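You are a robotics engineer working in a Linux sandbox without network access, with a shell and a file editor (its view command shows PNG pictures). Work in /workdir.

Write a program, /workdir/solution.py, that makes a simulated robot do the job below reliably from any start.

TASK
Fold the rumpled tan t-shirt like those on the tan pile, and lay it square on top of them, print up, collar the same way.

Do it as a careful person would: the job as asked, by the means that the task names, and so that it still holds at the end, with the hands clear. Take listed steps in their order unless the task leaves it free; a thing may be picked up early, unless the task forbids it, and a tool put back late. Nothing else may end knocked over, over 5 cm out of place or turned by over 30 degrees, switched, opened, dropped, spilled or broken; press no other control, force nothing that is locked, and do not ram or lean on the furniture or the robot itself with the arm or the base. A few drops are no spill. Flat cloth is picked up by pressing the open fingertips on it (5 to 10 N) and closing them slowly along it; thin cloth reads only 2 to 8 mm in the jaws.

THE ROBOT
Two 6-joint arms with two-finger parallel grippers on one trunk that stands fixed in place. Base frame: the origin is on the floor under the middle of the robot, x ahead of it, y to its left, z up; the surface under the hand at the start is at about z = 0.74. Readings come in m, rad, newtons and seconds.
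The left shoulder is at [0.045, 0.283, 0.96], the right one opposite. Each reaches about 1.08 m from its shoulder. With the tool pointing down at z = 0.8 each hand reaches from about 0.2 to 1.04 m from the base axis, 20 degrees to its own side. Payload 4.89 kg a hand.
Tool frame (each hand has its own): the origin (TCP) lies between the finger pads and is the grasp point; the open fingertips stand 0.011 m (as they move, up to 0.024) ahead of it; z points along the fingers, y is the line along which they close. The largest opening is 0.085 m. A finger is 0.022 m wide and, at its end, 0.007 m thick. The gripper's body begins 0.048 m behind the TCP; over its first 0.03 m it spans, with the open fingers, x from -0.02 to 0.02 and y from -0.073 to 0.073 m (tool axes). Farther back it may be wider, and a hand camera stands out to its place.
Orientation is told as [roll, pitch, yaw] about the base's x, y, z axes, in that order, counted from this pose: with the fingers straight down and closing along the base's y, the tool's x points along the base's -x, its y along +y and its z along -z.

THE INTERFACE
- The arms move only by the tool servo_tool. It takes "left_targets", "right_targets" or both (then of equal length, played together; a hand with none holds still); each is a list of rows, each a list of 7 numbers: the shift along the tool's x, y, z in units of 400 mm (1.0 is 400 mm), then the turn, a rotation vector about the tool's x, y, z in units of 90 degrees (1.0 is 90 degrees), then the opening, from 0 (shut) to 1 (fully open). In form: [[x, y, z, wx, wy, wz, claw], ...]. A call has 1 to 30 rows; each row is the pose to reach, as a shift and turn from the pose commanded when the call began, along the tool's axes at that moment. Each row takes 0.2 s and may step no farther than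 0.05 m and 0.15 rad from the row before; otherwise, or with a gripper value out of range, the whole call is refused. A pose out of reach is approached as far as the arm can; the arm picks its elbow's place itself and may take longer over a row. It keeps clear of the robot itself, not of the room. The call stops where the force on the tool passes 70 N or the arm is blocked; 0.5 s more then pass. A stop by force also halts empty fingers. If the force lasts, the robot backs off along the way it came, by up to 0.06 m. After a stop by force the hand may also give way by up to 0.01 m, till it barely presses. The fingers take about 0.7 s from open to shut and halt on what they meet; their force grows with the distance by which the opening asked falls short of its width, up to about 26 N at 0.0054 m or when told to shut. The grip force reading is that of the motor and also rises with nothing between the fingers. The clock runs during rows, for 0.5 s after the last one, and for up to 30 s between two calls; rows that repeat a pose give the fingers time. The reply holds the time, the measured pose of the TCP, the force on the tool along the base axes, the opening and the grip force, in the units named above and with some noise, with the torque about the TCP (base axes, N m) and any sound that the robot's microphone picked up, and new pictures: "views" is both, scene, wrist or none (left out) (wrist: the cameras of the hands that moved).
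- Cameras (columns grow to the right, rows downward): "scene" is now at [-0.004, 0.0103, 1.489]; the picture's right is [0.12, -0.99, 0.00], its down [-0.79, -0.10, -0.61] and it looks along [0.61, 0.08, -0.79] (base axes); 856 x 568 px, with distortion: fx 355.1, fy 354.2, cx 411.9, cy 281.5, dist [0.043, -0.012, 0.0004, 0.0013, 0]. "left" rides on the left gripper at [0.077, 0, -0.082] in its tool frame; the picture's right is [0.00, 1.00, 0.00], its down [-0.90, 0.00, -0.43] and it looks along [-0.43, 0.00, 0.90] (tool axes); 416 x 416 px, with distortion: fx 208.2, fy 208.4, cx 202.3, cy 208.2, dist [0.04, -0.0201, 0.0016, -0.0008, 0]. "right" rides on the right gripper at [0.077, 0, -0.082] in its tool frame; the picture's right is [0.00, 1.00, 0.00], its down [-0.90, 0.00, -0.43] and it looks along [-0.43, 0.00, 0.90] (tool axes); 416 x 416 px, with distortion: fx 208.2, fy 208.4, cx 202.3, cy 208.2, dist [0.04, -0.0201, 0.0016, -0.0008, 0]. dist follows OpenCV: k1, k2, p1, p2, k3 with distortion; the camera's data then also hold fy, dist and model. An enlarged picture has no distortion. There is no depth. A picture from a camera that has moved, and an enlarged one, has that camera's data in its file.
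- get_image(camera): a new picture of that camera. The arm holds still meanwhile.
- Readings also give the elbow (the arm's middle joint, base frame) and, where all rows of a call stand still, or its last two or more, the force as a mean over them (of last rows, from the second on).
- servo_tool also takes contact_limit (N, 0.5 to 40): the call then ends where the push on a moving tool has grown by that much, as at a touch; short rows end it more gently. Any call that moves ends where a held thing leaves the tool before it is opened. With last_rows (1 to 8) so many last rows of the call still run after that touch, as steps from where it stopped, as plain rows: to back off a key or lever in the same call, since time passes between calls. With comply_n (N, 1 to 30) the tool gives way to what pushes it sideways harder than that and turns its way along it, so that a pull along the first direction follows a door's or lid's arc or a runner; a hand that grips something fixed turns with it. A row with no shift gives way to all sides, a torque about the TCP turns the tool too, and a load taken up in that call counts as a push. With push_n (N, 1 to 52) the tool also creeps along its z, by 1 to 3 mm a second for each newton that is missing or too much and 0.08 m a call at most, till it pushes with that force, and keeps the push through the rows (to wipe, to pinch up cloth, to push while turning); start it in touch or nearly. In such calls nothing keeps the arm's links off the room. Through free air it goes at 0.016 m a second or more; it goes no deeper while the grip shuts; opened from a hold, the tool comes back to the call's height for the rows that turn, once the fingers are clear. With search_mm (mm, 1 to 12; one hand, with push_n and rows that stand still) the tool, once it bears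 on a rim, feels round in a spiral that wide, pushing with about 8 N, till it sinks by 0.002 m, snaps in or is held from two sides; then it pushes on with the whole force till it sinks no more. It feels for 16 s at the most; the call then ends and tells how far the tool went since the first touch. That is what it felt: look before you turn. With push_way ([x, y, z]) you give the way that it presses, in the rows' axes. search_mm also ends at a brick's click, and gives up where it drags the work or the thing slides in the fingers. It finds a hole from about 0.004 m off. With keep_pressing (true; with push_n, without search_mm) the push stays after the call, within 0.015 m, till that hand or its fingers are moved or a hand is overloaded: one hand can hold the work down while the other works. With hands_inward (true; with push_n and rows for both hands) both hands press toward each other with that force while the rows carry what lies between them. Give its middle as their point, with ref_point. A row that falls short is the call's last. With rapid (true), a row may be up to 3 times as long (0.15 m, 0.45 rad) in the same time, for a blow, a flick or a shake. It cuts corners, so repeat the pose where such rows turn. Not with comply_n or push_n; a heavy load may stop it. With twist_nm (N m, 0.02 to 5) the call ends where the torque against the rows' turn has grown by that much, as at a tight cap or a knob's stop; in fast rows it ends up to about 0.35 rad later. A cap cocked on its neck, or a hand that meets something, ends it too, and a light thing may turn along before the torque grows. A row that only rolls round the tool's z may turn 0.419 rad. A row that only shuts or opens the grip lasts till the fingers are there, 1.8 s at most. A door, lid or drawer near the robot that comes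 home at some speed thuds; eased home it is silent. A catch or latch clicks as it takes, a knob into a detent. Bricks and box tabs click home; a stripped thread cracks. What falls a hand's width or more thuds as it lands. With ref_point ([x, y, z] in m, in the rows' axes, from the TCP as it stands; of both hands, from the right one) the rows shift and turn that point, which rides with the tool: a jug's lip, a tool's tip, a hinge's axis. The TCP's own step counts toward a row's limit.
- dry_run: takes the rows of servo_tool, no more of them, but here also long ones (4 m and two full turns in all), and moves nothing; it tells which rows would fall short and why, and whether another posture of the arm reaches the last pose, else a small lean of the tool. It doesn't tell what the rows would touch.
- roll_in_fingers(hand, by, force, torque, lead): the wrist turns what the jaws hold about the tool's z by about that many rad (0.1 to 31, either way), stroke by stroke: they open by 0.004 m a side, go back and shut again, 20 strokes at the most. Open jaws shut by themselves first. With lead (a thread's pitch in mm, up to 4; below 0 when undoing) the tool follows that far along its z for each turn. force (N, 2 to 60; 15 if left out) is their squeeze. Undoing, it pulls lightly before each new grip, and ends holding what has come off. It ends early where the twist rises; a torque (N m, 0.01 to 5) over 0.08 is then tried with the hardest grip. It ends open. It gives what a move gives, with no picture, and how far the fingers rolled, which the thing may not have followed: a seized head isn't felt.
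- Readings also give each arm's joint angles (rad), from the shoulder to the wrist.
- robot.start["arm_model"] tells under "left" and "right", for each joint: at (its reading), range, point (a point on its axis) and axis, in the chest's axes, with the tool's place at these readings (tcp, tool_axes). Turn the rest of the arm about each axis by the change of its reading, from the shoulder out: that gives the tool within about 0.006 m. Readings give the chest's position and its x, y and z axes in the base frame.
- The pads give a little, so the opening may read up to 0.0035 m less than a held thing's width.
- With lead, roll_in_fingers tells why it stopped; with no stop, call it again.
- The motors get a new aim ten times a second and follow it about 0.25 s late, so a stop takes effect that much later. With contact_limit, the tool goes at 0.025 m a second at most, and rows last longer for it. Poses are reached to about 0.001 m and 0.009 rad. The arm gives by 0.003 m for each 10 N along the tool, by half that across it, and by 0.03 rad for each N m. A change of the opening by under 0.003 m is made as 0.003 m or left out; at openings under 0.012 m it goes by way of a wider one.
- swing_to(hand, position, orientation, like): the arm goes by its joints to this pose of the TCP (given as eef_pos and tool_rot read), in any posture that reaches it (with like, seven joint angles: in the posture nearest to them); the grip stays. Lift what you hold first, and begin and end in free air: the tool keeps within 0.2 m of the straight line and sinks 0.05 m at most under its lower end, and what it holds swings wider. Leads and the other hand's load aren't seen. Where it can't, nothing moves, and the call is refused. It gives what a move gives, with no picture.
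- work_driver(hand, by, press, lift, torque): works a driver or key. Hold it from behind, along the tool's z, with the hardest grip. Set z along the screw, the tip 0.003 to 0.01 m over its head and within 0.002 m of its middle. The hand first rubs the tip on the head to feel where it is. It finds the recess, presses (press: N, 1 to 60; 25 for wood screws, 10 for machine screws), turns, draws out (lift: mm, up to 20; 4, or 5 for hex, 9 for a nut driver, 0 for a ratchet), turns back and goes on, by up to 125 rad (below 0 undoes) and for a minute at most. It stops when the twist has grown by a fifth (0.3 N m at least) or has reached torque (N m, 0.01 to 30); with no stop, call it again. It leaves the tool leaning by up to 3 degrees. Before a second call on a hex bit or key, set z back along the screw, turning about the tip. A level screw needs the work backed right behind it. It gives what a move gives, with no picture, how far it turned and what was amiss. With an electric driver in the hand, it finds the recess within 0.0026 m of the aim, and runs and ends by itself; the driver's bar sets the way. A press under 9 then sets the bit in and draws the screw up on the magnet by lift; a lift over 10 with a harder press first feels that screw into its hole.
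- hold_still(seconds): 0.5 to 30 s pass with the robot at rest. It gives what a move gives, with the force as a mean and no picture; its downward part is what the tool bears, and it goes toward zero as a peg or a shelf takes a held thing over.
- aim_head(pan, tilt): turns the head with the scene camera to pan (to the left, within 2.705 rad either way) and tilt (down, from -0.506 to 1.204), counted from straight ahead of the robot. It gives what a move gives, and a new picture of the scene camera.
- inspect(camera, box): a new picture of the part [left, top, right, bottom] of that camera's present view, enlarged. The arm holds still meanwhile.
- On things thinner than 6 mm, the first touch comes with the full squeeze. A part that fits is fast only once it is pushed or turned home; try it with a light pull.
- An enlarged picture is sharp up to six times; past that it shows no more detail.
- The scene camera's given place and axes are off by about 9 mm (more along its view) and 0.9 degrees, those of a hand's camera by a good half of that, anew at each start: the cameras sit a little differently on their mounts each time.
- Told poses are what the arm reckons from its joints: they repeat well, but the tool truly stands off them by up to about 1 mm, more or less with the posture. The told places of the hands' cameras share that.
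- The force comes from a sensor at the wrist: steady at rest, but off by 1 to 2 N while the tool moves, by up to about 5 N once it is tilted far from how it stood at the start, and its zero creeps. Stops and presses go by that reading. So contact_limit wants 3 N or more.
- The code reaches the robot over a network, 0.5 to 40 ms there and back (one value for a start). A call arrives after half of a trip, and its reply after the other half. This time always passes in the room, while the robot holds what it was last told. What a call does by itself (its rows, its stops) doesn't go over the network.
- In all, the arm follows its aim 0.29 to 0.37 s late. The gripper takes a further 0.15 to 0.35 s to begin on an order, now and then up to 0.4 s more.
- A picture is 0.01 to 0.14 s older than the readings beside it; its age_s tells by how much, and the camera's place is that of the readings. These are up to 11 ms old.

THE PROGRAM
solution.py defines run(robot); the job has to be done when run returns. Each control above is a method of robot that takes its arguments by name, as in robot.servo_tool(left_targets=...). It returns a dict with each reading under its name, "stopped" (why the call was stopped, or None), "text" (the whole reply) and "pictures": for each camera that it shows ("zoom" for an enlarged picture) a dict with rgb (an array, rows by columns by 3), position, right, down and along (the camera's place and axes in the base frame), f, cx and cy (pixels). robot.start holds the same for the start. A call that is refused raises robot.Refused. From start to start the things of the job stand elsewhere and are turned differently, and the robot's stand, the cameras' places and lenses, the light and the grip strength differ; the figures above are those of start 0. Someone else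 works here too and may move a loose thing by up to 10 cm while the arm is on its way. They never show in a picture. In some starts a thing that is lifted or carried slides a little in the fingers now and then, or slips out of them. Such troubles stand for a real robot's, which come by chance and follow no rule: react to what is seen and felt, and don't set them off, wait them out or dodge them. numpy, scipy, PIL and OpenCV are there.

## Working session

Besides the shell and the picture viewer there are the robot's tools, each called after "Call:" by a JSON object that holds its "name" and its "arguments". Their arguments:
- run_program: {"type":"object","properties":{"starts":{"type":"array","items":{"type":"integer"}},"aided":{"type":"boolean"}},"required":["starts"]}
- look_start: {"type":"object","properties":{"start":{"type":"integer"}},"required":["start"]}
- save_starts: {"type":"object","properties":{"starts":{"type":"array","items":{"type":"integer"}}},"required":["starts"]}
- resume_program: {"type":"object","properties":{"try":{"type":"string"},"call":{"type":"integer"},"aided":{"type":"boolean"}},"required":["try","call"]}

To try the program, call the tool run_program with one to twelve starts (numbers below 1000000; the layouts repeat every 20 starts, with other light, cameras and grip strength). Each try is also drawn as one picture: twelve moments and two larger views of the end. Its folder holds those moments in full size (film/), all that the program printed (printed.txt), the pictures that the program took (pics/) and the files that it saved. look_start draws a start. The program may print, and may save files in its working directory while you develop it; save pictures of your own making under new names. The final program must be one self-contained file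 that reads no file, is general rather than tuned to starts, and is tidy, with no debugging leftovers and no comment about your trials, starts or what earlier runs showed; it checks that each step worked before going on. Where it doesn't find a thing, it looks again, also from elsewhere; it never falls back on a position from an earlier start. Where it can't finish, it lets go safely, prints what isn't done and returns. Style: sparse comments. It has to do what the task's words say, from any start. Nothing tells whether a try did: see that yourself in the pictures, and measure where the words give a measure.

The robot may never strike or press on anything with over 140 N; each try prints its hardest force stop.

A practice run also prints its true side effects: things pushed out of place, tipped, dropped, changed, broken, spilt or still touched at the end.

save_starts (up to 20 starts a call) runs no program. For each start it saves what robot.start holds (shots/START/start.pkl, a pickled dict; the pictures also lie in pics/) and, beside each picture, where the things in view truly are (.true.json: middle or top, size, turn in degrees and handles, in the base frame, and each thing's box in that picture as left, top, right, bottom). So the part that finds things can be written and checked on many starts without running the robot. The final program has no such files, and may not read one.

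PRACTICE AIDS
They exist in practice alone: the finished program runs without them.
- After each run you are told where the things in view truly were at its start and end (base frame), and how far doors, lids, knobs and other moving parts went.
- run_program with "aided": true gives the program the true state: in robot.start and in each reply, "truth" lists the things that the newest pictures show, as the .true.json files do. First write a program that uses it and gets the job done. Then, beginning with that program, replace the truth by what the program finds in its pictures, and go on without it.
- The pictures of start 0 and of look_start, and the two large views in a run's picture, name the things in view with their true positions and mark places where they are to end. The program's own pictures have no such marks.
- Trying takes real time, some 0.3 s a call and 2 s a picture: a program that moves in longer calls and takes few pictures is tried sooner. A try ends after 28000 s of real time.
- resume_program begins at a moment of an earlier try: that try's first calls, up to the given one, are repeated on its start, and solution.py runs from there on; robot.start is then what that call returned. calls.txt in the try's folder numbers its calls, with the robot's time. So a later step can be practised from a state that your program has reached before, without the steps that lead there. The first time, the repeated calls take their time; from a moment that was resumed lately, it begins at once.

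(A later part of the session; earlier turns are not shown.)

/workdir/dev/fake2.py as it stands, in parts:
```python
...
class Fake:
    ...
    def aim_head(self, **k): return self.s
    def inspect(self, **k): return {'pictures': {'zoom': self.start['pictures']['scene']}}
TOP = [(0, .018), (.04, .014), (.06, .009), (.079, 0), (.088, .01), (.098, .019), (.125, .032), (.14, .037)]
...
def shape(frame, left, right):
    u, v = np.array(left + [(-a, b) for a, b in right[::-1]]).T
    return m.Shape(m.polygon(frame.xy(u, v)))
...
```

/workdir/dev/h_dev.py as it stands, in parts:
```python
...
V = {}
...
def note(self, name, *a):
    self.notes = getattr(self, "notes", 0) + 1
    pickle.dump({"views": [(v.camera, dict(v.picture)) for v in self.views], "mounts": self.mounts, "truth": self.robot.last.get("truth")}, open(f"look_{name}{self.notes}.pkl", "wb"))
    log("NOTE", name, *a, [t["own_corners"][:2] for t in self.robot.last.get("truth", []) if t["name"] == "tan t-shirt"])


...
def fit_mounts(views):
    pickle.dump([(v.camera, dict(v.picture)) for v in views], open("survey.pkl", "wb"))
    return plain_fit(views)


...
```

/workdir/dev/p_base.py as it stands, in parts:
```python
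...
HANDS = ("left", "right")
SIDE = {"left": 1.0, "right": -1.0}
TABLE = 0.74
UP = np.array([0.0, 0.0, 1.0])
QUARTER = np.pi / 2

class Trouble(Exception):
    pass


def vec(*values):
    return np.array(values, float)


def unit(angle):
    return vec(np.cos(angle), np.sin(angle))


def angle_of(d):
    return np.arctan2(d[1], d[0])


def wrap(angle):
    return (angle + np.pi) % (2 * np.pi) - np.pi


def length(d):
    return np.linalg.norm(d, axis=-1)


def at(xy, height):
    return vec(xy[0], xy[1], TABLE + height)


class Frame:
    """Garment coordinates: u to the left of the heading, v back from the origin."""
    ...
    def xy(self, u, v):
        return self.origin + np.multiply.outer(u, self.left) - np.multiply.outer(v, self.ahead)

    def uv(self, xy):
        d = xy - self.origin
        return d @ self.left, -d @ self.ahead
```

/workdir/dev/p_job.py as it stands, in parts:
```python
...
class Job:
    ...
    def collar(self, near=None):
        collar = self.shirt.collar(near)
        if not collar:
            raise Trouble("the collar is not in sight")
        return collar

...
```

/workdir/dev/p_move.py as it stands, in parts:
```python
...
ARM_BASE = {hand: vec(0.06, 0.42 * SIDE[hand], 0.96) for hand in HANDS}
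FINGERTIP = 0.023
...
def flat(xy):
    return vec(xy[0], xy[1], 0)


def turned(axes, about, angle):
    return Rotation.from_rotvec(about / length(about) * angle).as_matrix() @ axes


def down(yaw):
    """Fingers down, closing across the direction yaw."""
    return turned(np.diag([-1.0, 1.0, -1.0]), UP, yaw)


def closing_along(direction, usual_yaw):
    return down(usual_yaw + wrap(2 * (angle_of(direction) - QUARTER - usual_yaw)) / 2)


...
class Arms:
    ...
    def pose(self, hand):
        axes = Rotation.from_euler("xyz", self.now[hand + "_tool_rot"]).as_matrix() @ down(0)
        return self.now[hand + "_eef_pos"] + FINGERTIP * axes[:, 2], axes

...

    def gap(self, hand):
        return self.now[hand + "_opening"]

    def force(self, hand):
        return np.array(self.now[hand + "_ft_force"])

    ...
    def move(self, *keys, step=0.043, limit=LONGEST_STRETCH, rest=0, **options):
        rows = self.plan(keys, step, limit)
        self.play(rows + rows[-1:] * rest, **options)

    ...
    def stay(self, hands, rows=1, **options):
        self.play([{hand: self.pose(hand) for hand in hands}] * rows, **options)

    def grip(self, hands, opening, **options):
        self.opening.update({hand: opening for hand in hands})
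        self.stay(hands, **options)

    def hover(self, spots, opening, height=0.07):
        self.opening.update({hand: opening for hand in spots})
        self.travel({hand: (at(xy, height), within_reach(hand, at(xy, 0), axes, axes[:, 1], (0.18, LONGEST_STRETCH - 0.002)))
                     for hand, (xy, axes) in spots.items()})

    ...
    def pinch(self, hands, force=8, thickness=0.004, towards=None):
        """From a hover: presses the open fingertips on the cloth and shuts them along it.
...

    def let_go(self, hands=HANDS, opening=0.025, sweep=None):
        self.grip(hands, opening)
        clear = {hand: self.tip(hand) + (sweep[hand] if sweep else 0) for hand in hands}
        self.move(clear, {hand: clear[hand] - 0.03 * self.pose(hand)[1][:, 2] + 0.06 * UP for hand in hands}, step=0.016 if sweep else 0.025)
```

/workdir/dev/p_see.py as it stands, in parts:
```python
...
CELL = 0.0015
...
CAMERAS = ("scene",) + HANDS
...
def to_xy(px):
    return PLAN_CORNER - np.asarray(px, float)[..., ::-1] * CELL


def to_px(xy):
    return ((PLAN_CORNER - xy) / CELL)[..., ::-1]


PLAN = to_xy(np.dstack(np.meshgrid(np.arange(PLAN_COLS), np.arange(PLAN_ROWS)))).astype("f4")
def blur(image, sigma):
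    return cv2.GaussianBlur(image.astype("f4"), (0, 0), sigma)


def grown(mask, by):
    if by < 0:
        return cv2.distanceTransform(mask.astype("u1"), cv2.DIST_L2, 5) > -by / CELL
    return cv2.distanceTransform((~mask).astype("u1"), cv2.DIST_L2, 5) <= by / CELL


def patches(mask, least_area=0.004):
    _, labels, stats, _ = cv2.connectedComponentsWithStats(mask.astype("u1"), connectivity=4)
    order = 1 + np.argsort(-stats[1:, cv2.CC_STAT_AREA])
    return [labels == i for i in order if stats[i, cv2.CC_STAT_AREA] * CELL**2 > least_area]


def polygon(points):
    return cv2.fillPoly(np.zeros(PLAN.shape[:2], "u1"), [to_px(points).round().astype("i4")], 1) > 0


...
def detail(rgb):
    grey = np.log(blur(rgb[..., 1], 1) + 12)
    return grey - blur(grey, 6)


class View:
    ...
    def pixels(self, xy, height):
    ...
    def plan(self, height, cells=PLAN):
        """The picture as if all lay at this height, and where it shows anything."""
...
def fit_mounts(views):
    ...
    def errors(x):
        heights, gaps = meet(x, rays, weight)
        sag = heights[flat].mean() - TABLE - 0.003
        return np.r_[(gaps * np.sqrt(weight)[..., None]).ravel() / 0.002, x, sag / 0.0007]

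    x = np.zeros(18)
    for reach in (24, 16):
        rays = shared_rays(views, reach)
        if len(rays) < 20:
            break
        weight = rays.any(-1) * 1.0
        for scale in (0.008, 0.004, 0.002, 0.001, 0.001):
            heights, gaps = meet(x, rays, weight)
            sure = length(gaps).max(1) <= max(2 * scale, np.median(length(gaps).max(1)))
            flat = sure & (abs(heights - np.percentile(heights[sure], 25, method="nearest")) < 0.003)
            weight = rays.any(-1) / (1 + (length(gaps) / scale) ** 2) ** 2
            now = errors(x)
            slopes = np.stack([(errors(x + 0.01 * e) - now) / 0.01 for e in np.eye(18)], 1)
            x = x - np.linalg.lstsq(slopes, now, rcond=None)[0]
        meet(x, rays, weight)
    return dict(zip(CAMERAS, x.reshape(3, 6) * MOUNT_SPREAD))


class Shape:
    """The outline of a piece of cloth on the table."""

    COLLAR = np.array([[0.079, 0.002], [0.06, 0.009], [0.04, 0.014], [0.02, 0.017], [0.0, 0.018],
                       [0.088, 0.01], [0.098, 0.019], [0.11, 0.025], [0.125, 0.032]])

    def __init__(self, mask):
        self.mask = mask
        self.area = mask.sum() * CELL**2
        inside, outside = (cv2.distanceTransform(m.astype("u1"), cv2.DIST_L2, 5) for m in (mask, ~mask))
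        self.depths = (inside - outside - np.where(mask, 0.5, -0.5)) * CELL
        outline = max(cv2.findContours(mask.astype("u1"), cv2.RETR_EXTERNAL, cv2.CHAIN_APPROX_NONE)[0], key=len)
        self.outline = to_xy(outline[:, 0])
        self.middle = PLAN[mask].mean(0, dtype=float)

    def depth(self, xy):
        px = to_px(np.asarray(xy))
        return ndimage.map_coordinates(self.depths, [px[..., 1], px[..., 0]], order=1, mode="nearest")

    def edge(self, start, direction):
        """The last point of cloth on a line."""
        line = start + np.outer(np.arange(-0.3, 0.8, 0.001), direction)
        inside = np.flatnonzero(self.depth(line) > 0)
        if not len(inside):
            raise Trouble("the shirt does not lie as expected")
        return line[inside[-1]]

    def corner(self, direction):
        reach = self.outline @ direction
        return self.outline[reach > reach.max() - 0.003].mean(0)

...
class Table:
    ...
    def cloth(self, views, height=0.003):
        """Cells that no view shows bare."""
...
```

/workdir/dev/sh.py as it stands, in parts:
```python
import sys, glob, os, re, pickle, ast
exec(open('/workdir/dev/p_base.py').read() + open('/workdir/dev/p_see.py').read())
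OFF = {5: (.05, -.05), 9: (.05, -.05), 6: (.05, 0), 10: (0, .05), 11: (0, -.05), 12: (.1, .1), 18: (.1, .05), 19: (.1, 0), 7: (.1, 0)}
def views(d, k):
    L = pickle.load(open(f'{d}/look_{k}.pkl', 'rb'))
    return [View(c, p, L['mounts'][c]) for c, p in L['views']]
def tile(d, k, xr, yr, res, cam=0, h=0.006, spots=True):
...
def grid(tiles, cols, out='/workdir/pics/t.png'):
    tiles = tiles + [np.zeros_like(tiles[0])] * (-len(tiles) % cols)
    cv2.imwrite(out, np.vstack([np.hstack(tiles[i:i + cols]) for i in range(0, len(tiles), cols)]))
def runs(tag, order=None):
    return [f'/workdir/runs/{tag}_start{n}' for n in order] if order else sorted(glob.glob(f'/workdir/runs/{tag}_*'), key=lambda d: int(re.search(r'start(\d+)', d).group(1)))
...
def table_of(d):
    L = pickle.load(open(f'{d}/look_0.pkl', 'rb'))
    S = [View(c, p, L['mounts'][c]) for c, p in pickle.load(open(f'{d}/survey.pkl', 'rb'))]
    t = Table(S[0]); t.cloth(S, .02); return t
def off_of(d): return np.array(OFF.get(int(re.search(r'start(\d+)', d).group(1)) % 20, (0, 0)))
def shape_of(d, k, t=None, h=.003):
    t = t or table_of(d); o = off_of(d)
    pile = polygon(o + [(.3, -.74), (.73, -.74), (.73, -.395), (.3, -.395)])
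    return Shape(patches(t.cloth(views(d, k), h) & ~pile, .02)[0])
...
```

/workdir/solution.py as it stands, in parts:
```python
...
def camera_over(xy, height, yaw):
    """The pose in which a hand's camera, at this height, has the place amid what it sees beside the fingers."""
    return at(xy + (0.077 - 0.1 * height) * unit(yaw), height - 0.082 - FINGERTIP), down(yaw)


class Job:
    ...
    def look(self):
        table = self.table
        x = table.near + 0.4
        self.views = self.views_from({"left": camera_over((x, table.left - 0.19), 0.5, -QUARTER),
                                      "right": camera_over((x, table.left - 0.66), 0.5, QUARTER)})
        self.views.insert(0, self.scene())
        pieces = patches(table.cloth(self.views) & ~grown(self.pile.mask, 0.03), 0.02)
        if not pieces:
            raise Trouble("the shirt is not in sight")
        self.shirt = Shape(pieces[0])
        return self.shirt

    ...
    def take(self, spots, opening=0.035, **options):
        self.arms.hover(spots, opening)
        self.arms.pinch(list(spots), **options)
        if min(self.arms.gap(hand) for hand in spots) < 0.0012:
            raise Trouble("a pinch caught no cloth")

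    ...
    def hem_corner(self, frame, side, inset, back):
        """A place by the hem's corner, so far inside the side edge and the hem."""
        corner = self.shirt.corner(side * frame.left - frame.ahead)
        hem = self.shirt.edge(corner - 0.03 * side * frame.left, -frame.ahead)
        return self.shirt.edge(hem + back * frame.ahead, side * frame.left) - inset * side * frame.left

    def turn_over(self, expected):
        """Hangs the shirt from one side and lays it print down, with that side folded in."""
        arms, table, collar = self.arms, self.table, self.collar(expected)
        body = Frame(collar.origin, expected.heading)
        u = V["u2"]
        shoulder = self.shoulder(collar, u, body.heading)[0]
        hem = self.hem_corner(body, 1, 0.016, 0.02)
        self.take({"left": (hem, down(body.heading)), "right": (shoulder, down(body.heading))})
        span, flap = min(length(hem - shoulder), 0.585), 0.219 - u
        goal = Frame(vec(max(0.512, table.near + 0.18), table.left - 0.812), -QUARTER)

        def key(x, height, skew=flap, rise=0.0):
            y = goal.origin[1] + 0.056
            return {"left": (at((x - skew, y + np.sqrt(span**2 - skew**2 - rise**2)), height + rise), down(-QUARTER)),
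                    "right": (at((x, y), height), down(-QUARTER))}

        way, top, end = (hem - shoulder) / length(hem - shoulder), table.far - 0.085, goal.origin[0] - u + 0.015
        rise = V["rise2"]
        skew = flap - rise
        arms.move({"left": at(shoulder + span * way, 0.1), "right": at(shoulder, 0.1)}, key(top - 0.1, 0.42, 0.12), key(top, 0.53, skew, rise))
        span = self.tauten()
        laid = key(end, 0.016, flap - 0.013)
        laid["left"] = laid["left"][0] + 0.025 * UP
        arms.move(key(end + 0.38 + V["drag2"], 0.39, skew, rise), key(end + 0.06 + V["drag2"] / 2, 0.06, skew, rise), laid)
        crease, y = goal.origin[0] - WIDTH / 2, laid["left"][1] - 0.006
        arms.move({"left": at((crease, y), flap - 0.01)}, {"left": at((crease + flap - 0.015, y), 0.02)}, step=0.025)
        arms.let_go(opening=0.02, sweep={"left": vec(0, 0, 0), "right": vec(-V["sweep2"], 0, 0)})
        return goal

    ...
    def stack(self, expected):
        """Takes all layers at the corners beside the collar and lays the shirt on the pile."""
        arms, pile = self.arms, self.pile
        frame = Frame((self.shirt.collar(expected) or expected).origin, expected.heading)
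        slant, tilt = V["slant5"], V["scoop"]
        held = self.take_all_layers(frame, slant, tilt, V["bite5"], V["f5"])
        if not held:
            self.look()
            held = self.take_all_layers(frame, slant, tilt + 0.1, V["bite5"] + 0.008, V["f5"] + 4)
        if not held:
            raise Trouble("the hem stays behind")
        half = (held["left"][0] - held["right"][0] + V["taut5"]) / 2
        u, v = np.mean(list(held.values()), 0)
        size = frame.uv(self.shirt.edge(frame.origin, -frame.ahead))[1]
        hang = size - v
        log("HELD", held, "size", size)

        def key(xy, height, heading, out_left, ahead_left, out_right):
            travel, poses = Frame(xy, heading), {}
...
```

View /workdir/pics/t.png

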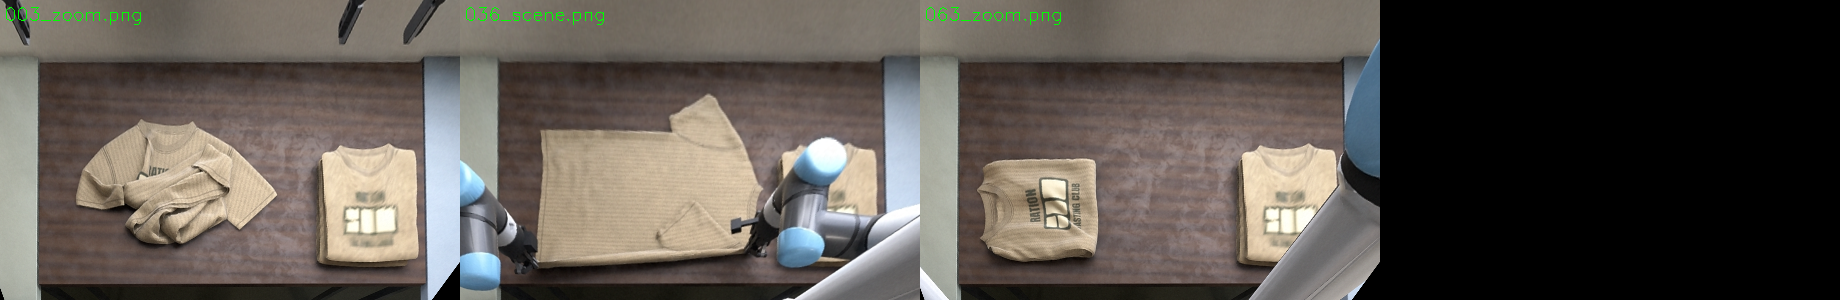

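```bash
cd /workdir; cp dev/p_job.py dev/old_job8.py; cp dev/p_see.py dev/old_see8.py
python - <<'E'
import re
p='/workdir/dev/p_see.py'; s=open(p).read()
s=s.replace("TABLE - 0.003\n","TABLE - 0.001\n").replace("np.percentile(heights[sure], 25,","np.percentile(heights[sure], 10,").replace("(0.008, 0.004, 0.002, 0.001, 0.001)","(0.008, 0.004, 0.002, 0.002)")
s=s.replace('''class Shape:
''','''def drift(before, after, mask, height):
    """How far the thing under the mask has clearly moved between two views."""
    old, new = (np.clip(detail(view.plan(height)[0]), -0.08, 0.08) for view in (before, after))
    mask, reach = grown(mask, 0.01), 80
    x, y, w, h = cv2.boundingRect(mask.astype("u1"))
    mark = (old * mask)[y:y + h, x:x + w]
    around = np.pad(new, reach)[y:y + h + 2 * reach, x:x + w + 2 * reach]
    fit = cv2.matchTemplate(around, mark, cv2.TM_CCORR) / (mark**2).sum()
    _, best, _, place = cv2.minMaxLoc(fit)
    log("DRIFT", height, round(best, 2), round(float(fit[reach, reach]), 2), place)
    moved = best > max(0.35, 1.6 * fit[reach - 2:reach + 3, reach - 2:reach + 3].max())
    return (to_xy(place) - to_xy((reach, reach))) * moved


def shows_print(view, collar, mask):
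    green = np.log(blur(view.plan(0.006)[0][..., 1], 0.8) + 12)
    ink = cv2.morphologyEx(green, cv2.MORPH_BLACKHAT, np.ones((9, 9), "u1")) > 0.25
    chest = collar.box(-0.09, 0.09, 0.14, 0.33)
    share = (ink & polygon(chest) & grown(mask, -0.015)).sum() / polygon(chest).sum()
    log("PRINT", round(share, 3))
    return share > 0.04


class Shape:
''')
s=s.replace('''        self.area = mask.sum() * CELL**2
''','')
s=s.replace('''    def corner(self, direction):''','''    def side(self, frame, side, stations):
        """u of a side edge at each v."""
        return np.array([frame.uv(self.edge(frame.xy(0, v), side * frame.left))[0] for v in stations])

    def corner(self, direction):''')
open(p,'w').write(s)
p='/workdir/dev/p_base.py'; s=open(p).read()
s=s.rstrip()+'''

    def box(self, right, left, front, back):
        return self.xy(vec(right, left, left, right), vec(front, front, back, back))
'''
s=s.replace('''class Trouble(Exception):
    pass
''','''class Trouble(Exception):
    pass


class Missed(Trouble):
    """The shirt lies as it lay, so the step can be tried again."""


def expect(condition, otherwise):
    if not condition:
        raise Trouble(otherwise)
''')
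open(p,'w').write(s)
E
cat > dev/p_pile.py <<'E'


class Pile:
    """The pile as seen from above: its height, its outline, and the frame at the collar of a shirt laid on it."""

    def __init__(self, table, above, others, middle):
        col, row = to_px(middle).round().astype(int)
        cells = PLAN[row - 70:row + 70, col - 60:col + 60]

        def likeness(height):
            model = detail(above.plan(height, cells)[0])
            plans = [view.plan(height, cells) for view in others]
            return sum(np.corrcoef(model.ravel(), detail(rgb).ravel())[0, 1] for rgb, seen in plans if seen.all())

        self.height = max(np.arange(0.01, 0.12, 0.002), key=likeness)
        cores = patches(grown(table.cloth([above], self.height - 0.01), -0.04))
        expect(cores, "the pile is not in sight")
        mask = grown(min(cores, key=lambda core: length(PLAN[core].mean(0) - middle)), 0.04)
        centre, size, angle = cv2.minAreaRect(PLAN[mask])
        heading = np.radians(angle) + QUARTER * (size[1] > size[0])
        top = grown(mask, -0.04)
        ink = np.average(PLAN[top], 0, detail(above.plan(self.height)[0])[top] ** 2)
        if (ink - centre) @ unit(heading) > 0:
            heading += np.pi
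        self.width, self.length = sorted(size)
        self.frame = Frame(centre + self.length / 2 * unit(heading), wrap(heading))
        self.view = others[0]

    def corners(self):
        return self.frame.box(-self.width / 2, self.width / 2, 0, self.length)
E
cat > /tmp/c.py <<'E'
exec(open('/workdir/dev/sh.py').read())
log=lambda *a: print(*a,end=' ; ')
for d in runs('008')+runs('007'):
    if not os.path.exists(d+'/look_0.pkl'): continue
    t=table_of(d); print(d[-11:],end=': ')
    s=shape_of(d,0,t); c=s.collar()
    print([[round(float(s.depth(c.xy(side*(u+.035),.75*u)[None])[0])*1000) for u in us] for side,us in ((1,(.13,.17,.19)),(-1,(.13,)))],end=' ')
    for k in (1,2,3,4):
        if not os.path.exists(f'{d}/look_{k}.pkl'): continue
        s=shape_of(d,k,t); c=s.collar()
        if c is None: print('#',k,'nocollar',end=' '); continue
        u,v=c.uv(s.outline)
        print('#',k,f'h{c.heading:.2f} u{u.min():.3f},{u.max():.3f} v{v.min():.3f},{v.max():.3f}',end=' ')
        if k!=3: shows_print(views(d,k)[0],c,s.mask)
    print()
E
python /tmp/c.py
```

```text
008_start20: [[22, 15, 9], [39]] # 1 h-0.98 u-0.172,0.290 v0.001,0.668 PRINT 0.155 ; # 2 h-1.59 u-0.154,0.367 v0.001,0.697 PRINT 0.005 ; # 3 h-1.59 u-0.150,0.138 v0.001,0.694 # 4 h-4.65 u-0.143,0.156 v0.001,0.366 PRINT 0.171 ; 
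008_start21: [[25, 17, 10], [40]] # 1 h-1.00 u-0.185,0.257 v0.001,0.671 PRINT 0.159 ; # 2 h-1.60 u-0.154,0.349 v0.001,0.699 PRINT 0.004 ; # 3 h-1.61 u-0.156,0.141 v0.000,0.696 # 4 nocollar 
008_start22: [[19, 11, 6], [43]] # 1 h-0.95 u-0.154,0.270 v0.001,0.671 PRINT 0.184 ; # 2 h-1.60 u-0.155,0.353 v0.001,0.688 PRINT 0.001 ; # 3 h-1.58 u-0.149,0.143 v0.001,0.690 # 4 h-4.69 u-0.150,0.151 v0.000,0.358 PRINT 0.145 ; 
008_start23: [[24, 16, 10], [39]] # 1 h-1.01 u-0.188,0.254 v0.001,0.666 PRINT 0.179 ; # 2 h-1.60 u-0.163,0.344 v0.001,0.693 PRINT 0.001 ; # 3 h-1.61 u-0.165,0.132 v0.001,0.692 # 4 h-4.62 u-0.137,0.171 v0.001,0.358 PRINT 0.192 ; 
008_start24: [[22, 16, 10], [37]] # 1 h-1.01 u-0.199,0.262 v0.001,0.663 PRINT 0.175 ; # 2 h-1.58 u-0.151,0.352 v0.001,0.694 PRINT 0.005 ; # 3 h-1.57 u-0.148,0.143 v0.000,0.693 # 4 h-4.68 u-0.152,0.160 v0.001,0.353 PRINT 0.161 ; 
008_start25: [[22, 14, 6], [45]] # 1 h-1.02 u-0.196,0.260 v0.001,0.670 PRINT 0.159 ; # 2 h-1.61 u-0.167,0.365 v0.001,0.697 PRINT 0.001 ; # 3 h-1.61 u-0.161,0.130 v0.001,0.694 # 4 h-4.66 u-0.142,0.154 v0.001,0.358 PRINT 0.177 ; 
008_start30: [[22, 15, 8], [40]] # 1 h-0.99 u-0.157,0.266 v0.001,0.672 PRINT 0.167 ; # 2 h-1.60 u-0.164,0.350 v0.001,0.692 PRINT 0.0 ; # 3 h-1.60 u-0.160,0.128 v0.001,0.693 # 4 h-4.70 u-0.152,0.157 v0.001,0.359 PRINT 0.185 ; 
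008_start32: [[21, 12, 7], [40]] # 1 h-0.99 u-0.195,0.243 v0.001,0.662 PRINT 0.154 ; # 2 h-1.58 u-0.159,0.366 v0.001,0.694 PRINT 0.002 ; # 3 h-1.58 u-0.159,0.125 v0.000,0.692 # 4 h-4.68 u-0.138,0.171 v0.001,0.361 PRINT 0.18 ; 
008_start33: [[21, 12, 5], [43]] # 1 h-0.98 u-0.164,0.261 v0.001,0.662 PRINT 0.19 ; # 2 h-1.62 u-0.170,0.353 v0.001,0.678 PRINT 0.004 ; # 3 h-1.62 u-0.166,0.139 v0.001,0.680 # 4 h-4.63 u-0.155,0.162 v0.001,0.355 PRINT 0.198 ; 
008_start39: [[26, 15, 7], [43]] # 1 h-0.98 u-0.165,0.270 v0.001,0.648 PRINT 0.119 ; # 2 h-1.65 u-0.175,0.351 v0.000,0.688 PRINT 0.003 ; # 3 h-1.63 u-0.162,0.130 v0.001,0.684 # 4 h-4.59 u-0.142,0.159 v0.001,0.360 PRINT 0.164 ; 
/007_start0: [[23, 16, 9], [37]] # 1 h-1.00 u-0.179,0.270 v0.001,0.670 PRINT 0.164 ; # 2 h-1.62 u-0.161,0.355 v0.001,0.697 PRINT 0.003 ; # 3 h-1.61 u-0.159,0.126 v0.001,0.695 # 4 h1.54 u-0.151,0.149 v0.002,0.354 PRINT 0.166 ; 
/007_start1: [[21, 15, 8], [40]] # 1 h-1.00 u-0.160,0.258 v0.001,0.669 PRINT 0.177 ; # 2 h-1.60 u-0.154,0.344 v0.001,0.694 PRINT 0.002 ; # 3 h-1.59 u-0.149,0.124 v0.001,0.695 # 4 nocollar 
/007_start2: [[22, 15, 10], [41]] # 1 h-0.99 u-0.170,0.260 v0.001,0.672 PRINT 0.166 ; # 2 h-1.59 u-0.149,0.368 v0.000,0.693 PRINT 0.004 ; # 3 h-1.57 u-0.144,0.141 v0.000,0.692 # 4 h1.53 u-0.167,0.146 v0.001,0.354 PRINT 0.168 ; 
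/007_start3: [[22, 15, 8], [38]] # 1 h-1.02 u-0.203,0.269 v0.001,0.672 PRINT 0.193 ; # 2 h-1.60 u-0.152,0.365 v0.001,0.694 PRINT 0.005 ; # 3 h-1.59 u-0.151,0.125 v0.002,0.695 # 4 h-4.47 u-0.133,0.194 v0.000,0.351 PRINT 0.177 ; 
/007_start4: [[21, 14, 8], [37]] # 1 h-0.99 u-0.181,0.260 v0.001,0.665 PRINT 0.174 ; # 2 h-1.56 u-0.141,0.332 v0.001,0.698 PRINT 0.004 ; # 3 h-1.56 u-0.139,0.154 v0.001,0.695 # 4 nocollar 
/007_start5: [[24, 16, 10], [38]] # 1 h-1.03 u-0.203,0.270 v0.001,0.677 PRINT 0.163 ; # 2 h-1.60 u-0.160,0.356 v0.001,0.692 PRINT 0.006 ; # 3 h-1.59 u-0.155,0.152 v0.002,0.693 # 4 nocollar 
/007_start8: [[24, 16, 10], [41]] # 1 h-1.00 u-0.166,0.257 v0.001,0.678 PRINT 0.177 ; # 2 h-1.63 u-0.186,0.350 v0.001,0.694 PRINT 0.0 ; # 3 h-1.61 u-0.169,0.141 v0.001,0.693 # 4 h1.34 u-0.242,0.157 v0.001,0.354 PRINT 0.145 ; 
007_start10: [[18, 12, 5], [41]] # 1 h-0.97 u-0.170,0.294 v0.001,0.666 PRINT 0.135 ; # 2 h-1.61 u-0.171,0.364 v0.001,0.695 PRINT 0.002 ; # 3 h-1.59 u-0.163,0.147 v0.002,0.694 
007_start12: [[28, 22, 15], [36]] # 1 h-1.07 u-0.191,0.252 v0.001,0.669 PRINT 0.182 ; # 2 h-1.64 u-0.169,0.363 v0.001,0.694 PRINT 0.002 ; # 3 h-1.62 u-0.156,0.125 v0.001,0.691 # 4 h1.48 u-0.159,0.153 v0.001,0.342 PRINT 0.162 ; 
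007_start13: [[22, 14, 8], [42]] # 1 h-0.99 u-0.158,0.260 v0.001,0.661 PRINT 0.174 ; # 2 h-1.60 u-0.155,0.366 v0.001,0.693 PRINT 0.005 ; # 3 h-1.58 u-0.146,0.136 v0.001,0.693 # 4 h1.57 u-0.146,0.165 v0.000,0.374 PRINT 0.156 ; 
007_start15: [[26, 19, 13], [38]] # 1 h-1.01 u-0.167,0.246 v0.001,0.665 PRINT 0.146 ; # 2 h-1.57 u-0.151,0.364 v0.001,0.700 PRINT 0.006 ; # 3 h-1.56 u-0.147,0.149 v0.001,0.700 # 4 h1.52 u-0.165,0.153 v0.000,0.350 PRINT 0.145 ; 
007_start19: [[18, 8, 2], [42]] # 1 h-0.96 u-0.150,0.261 v-0.003,0.665 PRINT 0.154 ; # 2 h-1.60 u-0.169,0.368 v0.000,0.689 PRINT 0.006 ; # 3 h-1.59 u-0.170,0.133 v0.002,0.686 # 4 h1.46 u-0.188,0.156 v-0.004,0.348 PRINT 0.165 ; 
```

```bash
cd /workdir; cat > dev/p_job.py <<'E'


# The job: spread the shirt, turn it over with one side folded in, fold the other side, halve it, stack it.

SHIRT_LENGTH, HALF_BODY = 0.688, 0.235
ALONG_BODY = np.arange(0.1, 0.63, 0.04)
TOLERANCE = 0.025


def camera_over(xy, height, yaw):
    """The pose in which a hand's camera, at this height, has the place amid what it sees beside the fingers."""
    return at(xy + (0.077 - 0.1 * height) * unit(yaw), height - 0.082 - FINGERTIP), down(yaw)


def through(key, ways, parts=5):
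    keys = [key(*ways[0])]
    for a, b in zip(ways, ways[1:]):
        keys += [key(*(x + t * (y - x) for x, y in zip(a, b))) for t in np.arange(1, parts + 1) / parts]
    return keys


class Job:
    def __init__(self, robot):
        self.robot, self.arms = robot, Arms(robot)
        self.mounts = {camera: np.zeros(6) for camera in CAMERAS}

    def scene(self):
        picture = self.robot.inspect(camera="scene", box=self.box)["pictures"]["zoom"]
        return View("scene", picture, self.mounts["scene"])

    def hand_views(self, hands):
        return [View(hand, self.arms.now["pictures"][hand], self.mounts[hand]) for hand in hands]

    def views_from(self, **places):
        """Each place is x, y, height and yaw of a hand's camera."""
        self.arms.travel({hand: camera_over(place[:2], *place[2:]) for hand, place in places.items()}, views="wrist")
        return self.hand_views(places)

    def survey(self, pan):
        picture = self.robot.aim_head(pan=pan, tilt=0.92)["pictures"]["scene"]
        cols, rows = View("scene", picture, np.zeros(6)).pixels(vec((0.25, -0.8), (0.25, 0.55), (1.1, -0.8), (1.1, 0.55)), 0)
        size = vec(*picture["rgb"].shape[1::-1]) - 1
        self.box = np.clip([(cols.min(), rows.min()), (cols.max(), rows.max())], 0, size).astype(int).ravel().tolist()
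        views = self.views_from(left=(0.45, 0.26 + pan + 0.12, 0.5, 0), right=(0.45, -0.28 + pan + 0.12, 0.5, 0))
        views.insert(0, self.scene())
        table = Table(views[0])
        corner = vec(table.near, table.left, 0, 0)
        for left, right in (((0.33, -0.28, 0.36, -1.3), (0.28, -0.74, 0.36, 1.3)),
                            ((0.38, -0.28, 0.42, -2.7), (0.35, -0.97, 0.42, 2.2)),
                            ((0.28, -0.44, 0.33, -0.5), (0.23, -0.89, 0.36, 0.3))):
            views += self.views_from(left=corner + left, right=corner + right)
        self.mounts = fit_mounts(views)
        self.table = Table(views[0])
        self.find_pile(views)

    def find_pile(self, views):
        blocks = patches(grown(grown(self.table.cloth(views, 0.02), -0.04), 0.04), 0.05)
        expect(blocks, "the pile is not in sight")
        block = max(blocks, key=lambda b: b.sum() / np.prod(cv2.minAreaRect(np.argwhere(b).astype("f4"))[1]))
        self.pile = self.measure_pile(PLAN[block].mean(0, dtype=float), views)

    def measure_pile(self, middle, views):
        return Pile(self.table, self.views_from(right=(*middle, 0.5, QUARTER))[0], views, middle)

    def pile_drift(self, view):
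        return drift(self.pile.view, view, polygon(self.pile.corners()), self.pile.height)

    def look(self, near):
        """Finds the shirt and its collar (or None), from other places too if need be."""
        table, pieces = self.table, []
        for x, y, height in ((0.4, 0, 0.5), (0.28, -0.08, 0.44), (0.5, 0.05, 0.44)):
            self.views = self.views_from(left=(table.near + x, table.left + y - 0.19, height, -QUARTER),
                                         right=(table.near + x, table.left + y - 0.66, height, QUARTER))
            self.views.insert(0, self.scene())
            moved = self.pile_drift(self.views[0])
            if moved.any():
                self.pile = self.measure_pile(self.pile.corners().mean(0) + moved, self.views)
            pieces = patches(table.cloth(self.views) & ~grown(polygon(self.pile.corners()), 0.03), 0.02)
            self.shirt = Shape(pieces[0]) if pieces else None
            collar = self.shirt and self.shirt.collar(near)
            if collar:
                return collar
        expect(pieces, "the shirt is not in sight")

    def take(self, spots, opening=0.035, **options):
        self.arms.hover(spots, opening)
        if drift(self.views[0], self.scene(), self.shirt.mask, 0.006).any():
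            raise Missed("the shirt has been moved")
        self.arms.pinch(HANDS, **options)
        if not self.arms.holding():
            raise Missed("a pinch caught no cloth")

    def carry(self, *keys, **options):
        self.arms.move(*keys, **options)
        expect(self.arms.holding(), "the shirt slipped out of the fingers")

    def put_down(self):
        """Opens the hands; what they hold in the air is first trailed down onto the table."""
        arms, table = self.arms, self.table
        if all(arms.opening.values()):
            return
        tips = {hand: arms.tip(hand) for hand in HANDS}
        middle = (tips["left"] + tips["right"]) / 2
        if middle[2] > TABLE + 0.045:
            ways = [at((table.near + 0.2, table.left - 0.3), max(0.35, middle[2] - TABLE)), at((table.near + 0.5, table.left - 0.5), 0.03)]
            try:
                arms.move(*[{hand: way + flat(tip - middle) for hand, tip in tips.items()} for way in ways])
            except Interrupted:
                arms.move({hand: at(arms.tip(hand), 0.03) for hand in HANDS}, contact_limit=8)
        arms.let_go()

    def shake_out(self, heading):
        """Lifts the shirt by two far ends and trails it down again, to bring the collar out."""
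        ends = {hand: self.shirt.corner(unit(heading + side * QUARTER)) for hand, side in SIDE.items()}
        inward = {hand: (self.shirt.middle - end) / length(self.shirt.middle - end) for hand, end in ends.items()}
        self.take({hand: (ends[hand] + 0.03 * inward[hand], down(0)) for hand in HANDS})
        self.carry({hand: at(self.arms.tip(hand) + flat(0.04 * inward[hand]), 0.55) for hand in HANDS})
        self.put_down()

    def shoulder(self, collar, u, usual_yaw):
        inner, middle, outer = (self.shirt.edge(collar.xy(u + d, 0.1), collar.ahead) for d in (-0.015, 0, 0.015))
        return middle - 0.019 * collar.ahead, closing_along(outer - inner, usual_yaw)

    def hem_corner(self, frame, side, inset, back):
        """A place by the hem's corner, so far inside the side edge and the hem."""
        corner = self.shirt.corner(side * frame.left - frame.ahead)
        hem = self.shirt.edge(corner - 0.03 * side * frame.left, -frame.ahead)
        return self.shirt.edge(hem + back * frame.ahead, side * frame.left) - inset * side * frame.left

    def spread(self, collar, _):
        """Lifts the shirt by its shoulders and lays it out at full length."""
        table, spots = self.table, {}
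        collar.heading = wrap(collar.heading)
        expect(abs(collar.heading) < 1.9, "the collar lies toward the robot")
        for hand, widest in (("left", 0.19), ("right", 0.13)):
            us = np.arange(0.07, widest + 0.01, 0.02)
            unfolded = self.shirt.depth(collar.xy(SIDE[hand] * (us + 0.03), 0.8 * us)) > 0
            spots[hand] = self.shoulder(collar, SIDE[hand] * max(us[unfolded], default=0.07), collar.heading)
        self.take(spots, 0.04)
        held = {hand: collar.uv(xy) for hand, (xy, _) in spots.items()}
        yaws = {hand: wrap(angle_of(axes[:, 1]) - QUARTER - collar.heading) for hand, (_, axes) in spots.items()}

        def key(xy, height, heading, slope, tilt):
            frame, poses = Frame(xy, heading), {}
            for hand, (u, v) in held.items():
                lower = v - held["right"][1]
                tip = at(frame.xy(u - 0.008 * SIDE[hand], lower * np.cos(slope)), height - lower * np.sin(slope))
                poses[hand] = tip, turned(down(heading + yaws[hand]), flat(frame.left), -tilt)
            return poses

        goal = Frame(vec(table.near + 0.42, table.left - 0.715), np.radians(-62))
        self.carry(*through(key, [(collar.xy(0, held["right"][1]), 0.08, collar.heading, 0.3, 0.15),
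                                  (goal.xy(0.07, 0.4), 0.36, (collar.heading + goal.heading) / 2, QUARTER, 0.4),
                                  (goal.xy(0, 0.6), 0.68, goal.heading, QUARTER, 0.5)]))
        self.carry(*through(key, [(goal.xy(0, 0.57), 0.62, goal.heading, QUARTER, 0.5),
                                  (goal.xy(0, 0.09), 0.09, goal.heading, 0.9, 0.4),
                                  (goal.origin, 0.016, goal.heading, 0, 0.2)]))
        self.arms.let_go()
        return Frame(goal.xy(0, -held["right"][1]), goal.heading)

    def tauten(self):
        """Draws the left hand away until the cloth between the hands just pulls; gives their distance."""
        arms = self.arms
        way = arms.tip("left") - arms.tip("right")
        way /= length(way)
        arms.stay(HANDS, 3)
        slack = (arms.force("right") - arms.force("left")) @ way / 2
        for _ in range(8):
            self.carry({"left": arms.tip("left") + 0.01 * way}, rest=2)
            if (arms.force("right") - arms.force("left")) @ way / 2 - slack > 1.5:
                break
        return length(arms.tip("left") - arms.tip("right"))

    def turn_over(self, collar, laid):
        """Hangs the shirt from one side and lays it print down, with that side folded in."""
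        arms, table, body = self.arms, self.table, Frame(collar.origin, laid.heading)
        u = V["u2"]
        shoulder, hem = self.shoulder(collar, u, body.heading)[0], self.hem_corner(body, 1, 0.016, 0.02)
        expect(length(hem - shoulder) > 0.53 and body.uv(hem)[0] > 0.12, "the shirt is not spread out")
        self.take({"left": (hem, down(body.heading)), "right": (shoulder, down(body.heading))})
        span, flap = min(length(hem - shoulder), 0.585), HALF_BODY - 0.016 - u
        goal = Frame(vec(max(0.512, table.near + 0.18), table.left - 0.812), -QUARTER)

        def key(x, height, skew=flap - V["rise2"], rise=V["rise2"]):
            y = goal.origin[1] + 0.056
            return {"left": (at((x - skew, y + np.sqrt(span**2 - skew**2 - rise**2)), height + rise), down(-QUARTER)),
                    "right": (at((x, y), height), down(-QUARTER))}

        way, top, end = (hem - shoulder) / length(hem - shoulder), table.far - 0.085, goal.origin[0] - u + 0.015
        self.carry({"left": at(shoulder + span * way, 0.1), "right": at(shoulder, 0.1)}, key(top - 0.1, 0.42, 0.12, 0), key(top, 0.53))
        span = self.tauten()
        low = key(end, 0.016, flap - 0.013, 0)
        low["left"] = low["left"][0] + 0.025 * UP
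        self.carry(key(end + 0.41, 0.39), key(end + 0.075, 0.06), low)
        crease, y = goal.origin[0] - V["near"], low["left"][1] - 0.006
        self.carry({"left": at((crease, y), flap - 0.01)}, {"left": at((crease + flap - 0.015, y), 0.02)}, step=0.025)
        arms.let_go(0.02, {"left": vec(0, 0), "right": vec(-0.025, 0)})
        return goal

    def fold_side(self, collar, laid):
        """Folds the far side in, with its sleeve."""
        shirt, frame = self.shirt, Frame(collar.origin, laid.heading)
        frame = Frame(frame.origin, frame.heading + np.polyfit(ALONG_BODY, shirt.side(frame, -1, ALONG_BODY), 1)[0])
        near, tip = shirt.side(frame, -1, ALONG_BODY), shirt.corner(frame.left + 0.3 * frame.ahead)
        hem = self.hem_corner(frame, 1, 0.012, 0.02)
        expect(not shows_print(self.views[0], frame, shirt.mask), "the print is still on top")
        expect(np.ptp(near) < 0.04 and abs(near.mean() + V["near"]) < 0.04, "the first side is not folded straight")
        expect(length(hem - frame.xy(HALF_BODY, SHIRT_LENGTH - 0.02)) < 0.08, "the shirt does not lie flat")
        crease = near.mean() + np.clip(-2 * near.mean(), V["W"] - 0.01, V["W"] + 0.004)
        sleeve = self.shoulder(frame, min(frame.uv(tip)[0] - 0.028, V["u3"]), -1.0)
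        twists = {"left": 0, "right": -2 * wrap(angle_of(sleeve[1][:, 1]) - QUARTER - frame.heading)}
        spots = {"left": (hem, down(frame.heading)), "right": sleeve}
        self.take(spots)
        keys = [{} for _ in range(8)]
        for hand, (xy, axes) in spots.items():
            u, v = frame.uv(xy)
            loose = u - crease - 0.0175 * abs(axes[:2, 1] @ frame.left) - 0.007
            for key, angle in zip(keys, np.linspace(0, np.pi, 9)[1:]):
                across = crease + np.cos(angle) * (u - crease if angle < QUARTER else loose)
                along = v + SIDE[hand] * 0.006 * np.sqrt(abs(np.sin(angle)))
                height = 0.4 * loose * np.sin(angle) + 0.022 * min(1, angle)
                key[hand] = at(frame.xy(across, along), height), turned(axes, UP, twists[hand] * angle / np.pi)
        self.carry(*keys, step=0.03)
        self.arms.let_go()
        return frame

    def fold_in_half(self, collar, laid):
        """Takes the shoulders over the corners of the hem, which brings the print on top."""
        arms, shirt, frame = self.arms, self.shirt, Frame(collar.origin, laid.heading)
        left, right = shirt.side(frame, 1, ALONG_BODY), shirt.side(frame, -1, ALONG_BODY)
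        expect(abs(left - right - V["W"]).max() < 0.06, "the sides are not folded in evenly")
        skew, u = np.polyfit(ALONG_BODY, (left + right) / 2, 1)
        frame = Frame(frame.xy(u, 0), frame.heading + skew)
        slant, spots, inward, hems = 0.2, {}, {}, {}
        for hand, side in SIDE.items():
            inward[hand] = -np.cos(slant) * side * frame.left - np.sin(slant) * frame.ahead
            corner = shirt.corner(side * frame.left + 0.7 * frame.ahead) - 0.005 * frame.ahead
            spots[hand] = corner + 0.0095 * inward[hand], closing_along(inward[hand], 0.5 * side)
            hems[hand] = shirt.edge(self.hem_corner(frame, side, 0.015, 0.025), -frame.ahead) + 0.015 * side * frame.left
        self.take(spots, 0.033, towards=inward, thickness=0.006)
        held = {hand: frame.uv(arms.tip(hand)[:2]) for hand in HANDS}
        middle, hem = frame.uv((hems["left"] + hems["right"]) / 2)
        shift, collar_v = middle - (held["left"][0] + held["right"][0]) / 2, hem + V["hem"]
        keys = [{} for _ in range(10)]
        for hand, (u, v) in held.items():
            lean = -0.25 * frame.ahead if hand == "left" else 0.2 * frame.left
            for key, angle in zip(keys, np.linspace(0, np.pi, 11)[1:]):
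                t = (1 - np.cos(angle)) / 2
                xy = frame.xy(u + 0.002 * SIDE[hand] + t * shift, v + t * (collar_v + 0.004 - 2 * v))
                yaw = frame.heading + QUARTER + SIDE[hand] * (QUARTER - slant) * (1 - angle / QUARTER)
                key[hand] = at(xy, 0.14 * np.sin(angle) + 0.022 * min(1, angle)), turned(down(yaw), flat(lean), t * length(lean))
        self.carry(*keys, step=0.035)
        arms.let_go(0.02, {hand: 0.025 * (np.cos(slant) * side * frame.left - np.sin(slant) * frame.ahead) for hand, side in SIDE.items()})
        self.hems = {"left": hems["right"], "right": hems["left"]}
        return Frame(frame.xy(middle, collar_v), wrap(frame.heading + np.pi))

    def take_all_layers(self, frame, slant, tilt):
        """Scoops up the hem's corners with the shoulders on them; gives where they are held."""
        arms, opening = self.arms, 0.058
        hems = {hand: frame.uv(corner) for hand, corner in self.hems.items()}
        v = max(v for _, v in hems.values()) + 0.013 - 0.02 * np.sin(slant)
        spots, inward = {}, {}
        for hand, side in SIDE.items():
            inward[hand] = -np.cos(slant) * side * frame.left - np.sin(slant) * frame.ahead
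            axes = turned(closing_along(inward[hand], frame.heading + np.pi), np.cross(flat(inward[hand]), UP), tilt)
            spots[hand] = frame.xy(hems[hand][0], v) + (V["bite5"] - opening / 2 * np.cos(tilt)) * inward[hand], axes
        self.take(spots, opening, towards=inward, force=10, thickness=0.003 + opening / 2 * np.sin(tilt))
        tips = {hand: arms.tip(hand) for hand in HANDS}
        lift = [{hand: tip + up * UP - back * flat(frame.ahead) for hand, tip in tips.items()} for up, back in ((0.025, 0), (0.1, 0.06), (0.2, 0.16))]
        self.carry(*lift, step=0.03, limit=0.8, views="wrist")
        covered = self.table.cloth(self.hand_views(HANDS))
        stays = [covered[polygon(frame.box(u - 0.01 * SIDE[hand], u - 0.05 * SIDE[hand], v + 0.008, v + 0.035))].mean() for hand, (u, v) in hems.items()]
        self.note("lifted", stays)
        if max(stays) > 0.7:
            self.carry(*lift[::-1], {hand: tip + 0.006 * UP for hand, tip in tips.items()}, step=0.03, limit=0.8)
            arms.let_go(0.02, {hand: -0.03 * inward[hand] for hand in HANDS})
            raise Missed("the hem stays behind")
        return [frame.uv(tips[hand][:2]) for hand in HANDS]

    def stack(self, collar, laid):
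        """Takes all layers at the corners beside the collar and lays the shirt on the pile."""
        pile, frame = self.pile, Frame(collar.origin, laid.heading)
        size = frame.uv(self.shirt.edge(frame.origin, -frame.ahead))[1]
        expect(shows_print(self.views[0], frame, self.shirt.mask), "the print is not on top")
        expect(abs(size - pile.length) < 0.04, "the shirt is not folded to the size of the pile")
        slant, tilt = V["slant5"], V["scoop"]
        left, right = self.take_all_layers(frame, slant, tilt)
        half, (u, v) = (left[0] - right[0]) / 2 + 0.002, np.add(left, right) / 2
        hang = size - v
        log("HELD", left, right, "size", size)

        def key(xy, height, heading, out_left, ahead_left, out_right):
            travel, poses = Frame(xy, heading), {}
            for hand, out in (("left", out_left), ("right", out_right)):
                axes = turned(down(heading + np.pi - SIDE[hand] * slant), flat(travel.ahead), -SIDE[hand] * out)
                poses[hand] = at(travel.xy(SIDE[hand] * half, 0), height), turned(axes, flat(travel.left), ahead_left * (hand == "left"))
            return poses

        top = Frame(pile.frame.xy(0, (pile.length - size) / 2) + self.pile_drift(self.scene()), pile.frame.heading)
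        out = top.xy(half, v) - ARM_BASE["left"][:2]
        beyond_reach = out * max(0, 1 - 1.088 / length(out))
        end = top.xy(0, v) - beyond_reach
        top.origin -= beyond_reach * 0.012 / max(length(beyond_reach), 0.012)
        self.carry(*through(key, [(frame.xy(u, v + 0.17), 0.215, frame.heading - 0.05, tilt, 0, tilt),
                                  (frame.xy(u, 0.35), hang + 0.04, frame.heading - 0.35, tilt, 0, 0.1),
                                  (top.xy(0.32, size - 0.1), hang + pile.height + 0.07, top.heading + 0.5, 0.4, 0.3, 0),
                                  (top.xy(0, size + V["start5"]), hang + pile.height + V["clear5"], top.heading, 0.6, 0.6, 0)]), limit=0.8, rest=3)
        self.carry(*through(key, [(top.xy(0, size + V["start5"]), hang + pile.height, top.heading, 0.6, 0.6, 0),
                                  (end - 0.05 * top.ahead, pile.height + 0.06, top.heading, 0.5, 0, V["tilt5"]),
                                  (end, pile.height + 0.024, top.heading, 0.5, 0, V["tilt5"])]), step=0.03, limit=0.802)
        self.arms.let_go(0.02, {"left": 0.03 * top.left, "right": 0.03 * (np.sin(slant) * top.ahead - np.cos(slant) * top.left)})

    def attempt(self, step, laid):
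        """Looks at what the last step has laid, and does the next one."""
        for tries_left in (2, 1, 0):
            collar = self.look(laid)
            try:
                if not (collar or laid):
                    self.shake_out(0.6 * (tries_left - 1))
                    raise Missed("the collar is hidden")
                expect(collar, "the collar is not where it was laid")
                return step(collar, laid)
            except Missed as missed:
                log("MISSED", missed)
                if not tries_left:
                    raise
                self.put_down()

    def fold_and_stack(self):
        laid = None
        for step in (self.spread, self.turn_over, self.fold_side, self.fold_in_half, self.stack):
            laid = self.attempt(step, laid)

    def check_pile(self):
        before, table = self.pile, self.table
        self.views = self.views_from(left=(table.near + 0.3, table.left - 0.19, 0.5, -QUARTER),
                                     right=(table.near + 0.3, table.left - 0.66, 0.5, QUARTER))
        self.views.insert(0, self.scene())
        now = self.measure_pile(before.corners().mean(0), self.views)
        u, v = before.frame.uv(now.corners()) - np.array(before.frame.uv(before.corners()))
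        log("CHECK", now.height, now.width, now.length, u.round(3), v.round(3))
        expect(now.height > before.height + 0.005, "the shirt is not on the pile")
        expect(abs(np.r_[u, v]).max() < TOLERANCE, "the shirt does not lie square on the pile")
E
python - <<'E'
p='/workdir/dev/p_move.py'; s=open(p).read()
s=s.replace('''    def gap(self, hand):
        return self.now[hand + "_opening"]
''','''    def holding(self):
        return all(self.now[hand + "_opening"] > 0.001 for hand in HANDS)
''')
s=s[:s.index("    def let_go")]+'''    def let_go(self, opening=0.025, sweep=None):
        """Opens both hands, slides them by sweep out from under the cloth, and lifts them."""
        self.grip(HANDS, opening)
        clear = {hand: self.tip(hand) + (flat(sweep[hand]) if sweep else 0) for hand in HANDS}
        above = {hand: clear[hand] - 0.03 * self.pose(hand)[1][:, 2] + 0.06 * UP for hand in HANDS}
        self.move(clear, above, step=0.016 if sweep else 0.025)
'''
open(p,'w').write(s)
E
cat > dev/p_run.py <<'E'


def retry(job, action, variants):
    for variant in variants:
        try:
            return action(*variant)
        except (Trouble, job.robot.Refused) as trouble:
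            log("TROUBLE", trouble)
            last = trouble
            job.put_down()
    raise last


def run(robot):
    job = Job(robot)
    try:
        retry(job, job.survey, [(-0.12,), (-0.22,), (0.0,)])
        retry(job, job.fold_and_stack, [()] * V["rounds"])
        job.check_pile()
    except (Trouble, robot.Refused) as trouble:
        print("The shirt is not neatly folded on the pile:", trouble)
E
sed -n 1,40p dev/kin.py | head -5; cat runs/008_start21/log.txt | grep -E "NOTE|LOOK 4|TROUBLE" | cut -c1-200
```

```text
from lib import *
def links(h, p, R):
    w5 = p - 0.242 * R[:, 2]; w = w5 - BASE[h]
    r = max(np.hypot(w[0], w[1]), 0.14)
    a = np.arctan2(w[1], w[0]) + SIDE[h] * np.arcsin(0.134 / r)
LOOK 4 after call 55 [{'corners': [[0.37, 0.016, 0.761], [0.648, 0.024, 0.761], [0.648, 0.348, 0.756], [0.356, 0.315, 0.763]], 'own_corners': [[0.457, 0.289, 0.746], [0.531, 0.299, 0.749], [0.553, 0.1
NOTE lifted [(1.0, 514), (0.01, 523)] [[[0.464, 0.248, 0.8], [0.552, 0.256, 0.807]]]
NOTE lifted [(1.0, 514), (0.27, 523)] [[[0.465, 0.251, 0.8], [0.551, 0.252, 0.803]]]
TROUBLE the hem stays behind
```

```bash
cd /workdir; cat > /tmp/a.py <<'E'
exec(open('/workdir/dev/sh.py').read())
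T=[]
for d in runs('008',[21])+runs('007',[1,4,5]):
    im=tile(d,4,(0.3,0.72),(-0.02,0.42),0.0011)
    s=shape_of(d,4); o=off_of(d)
    p=((np.array([.72,.42])+o-s.outline)/.0011)[:,::-1].round().astype('i4')
    cv2.polylines(im,[p],True,(0,255,0),1); T.append(im)
grid(T,4)
E
python /tmp/a.py
```

```text
(no output)
```

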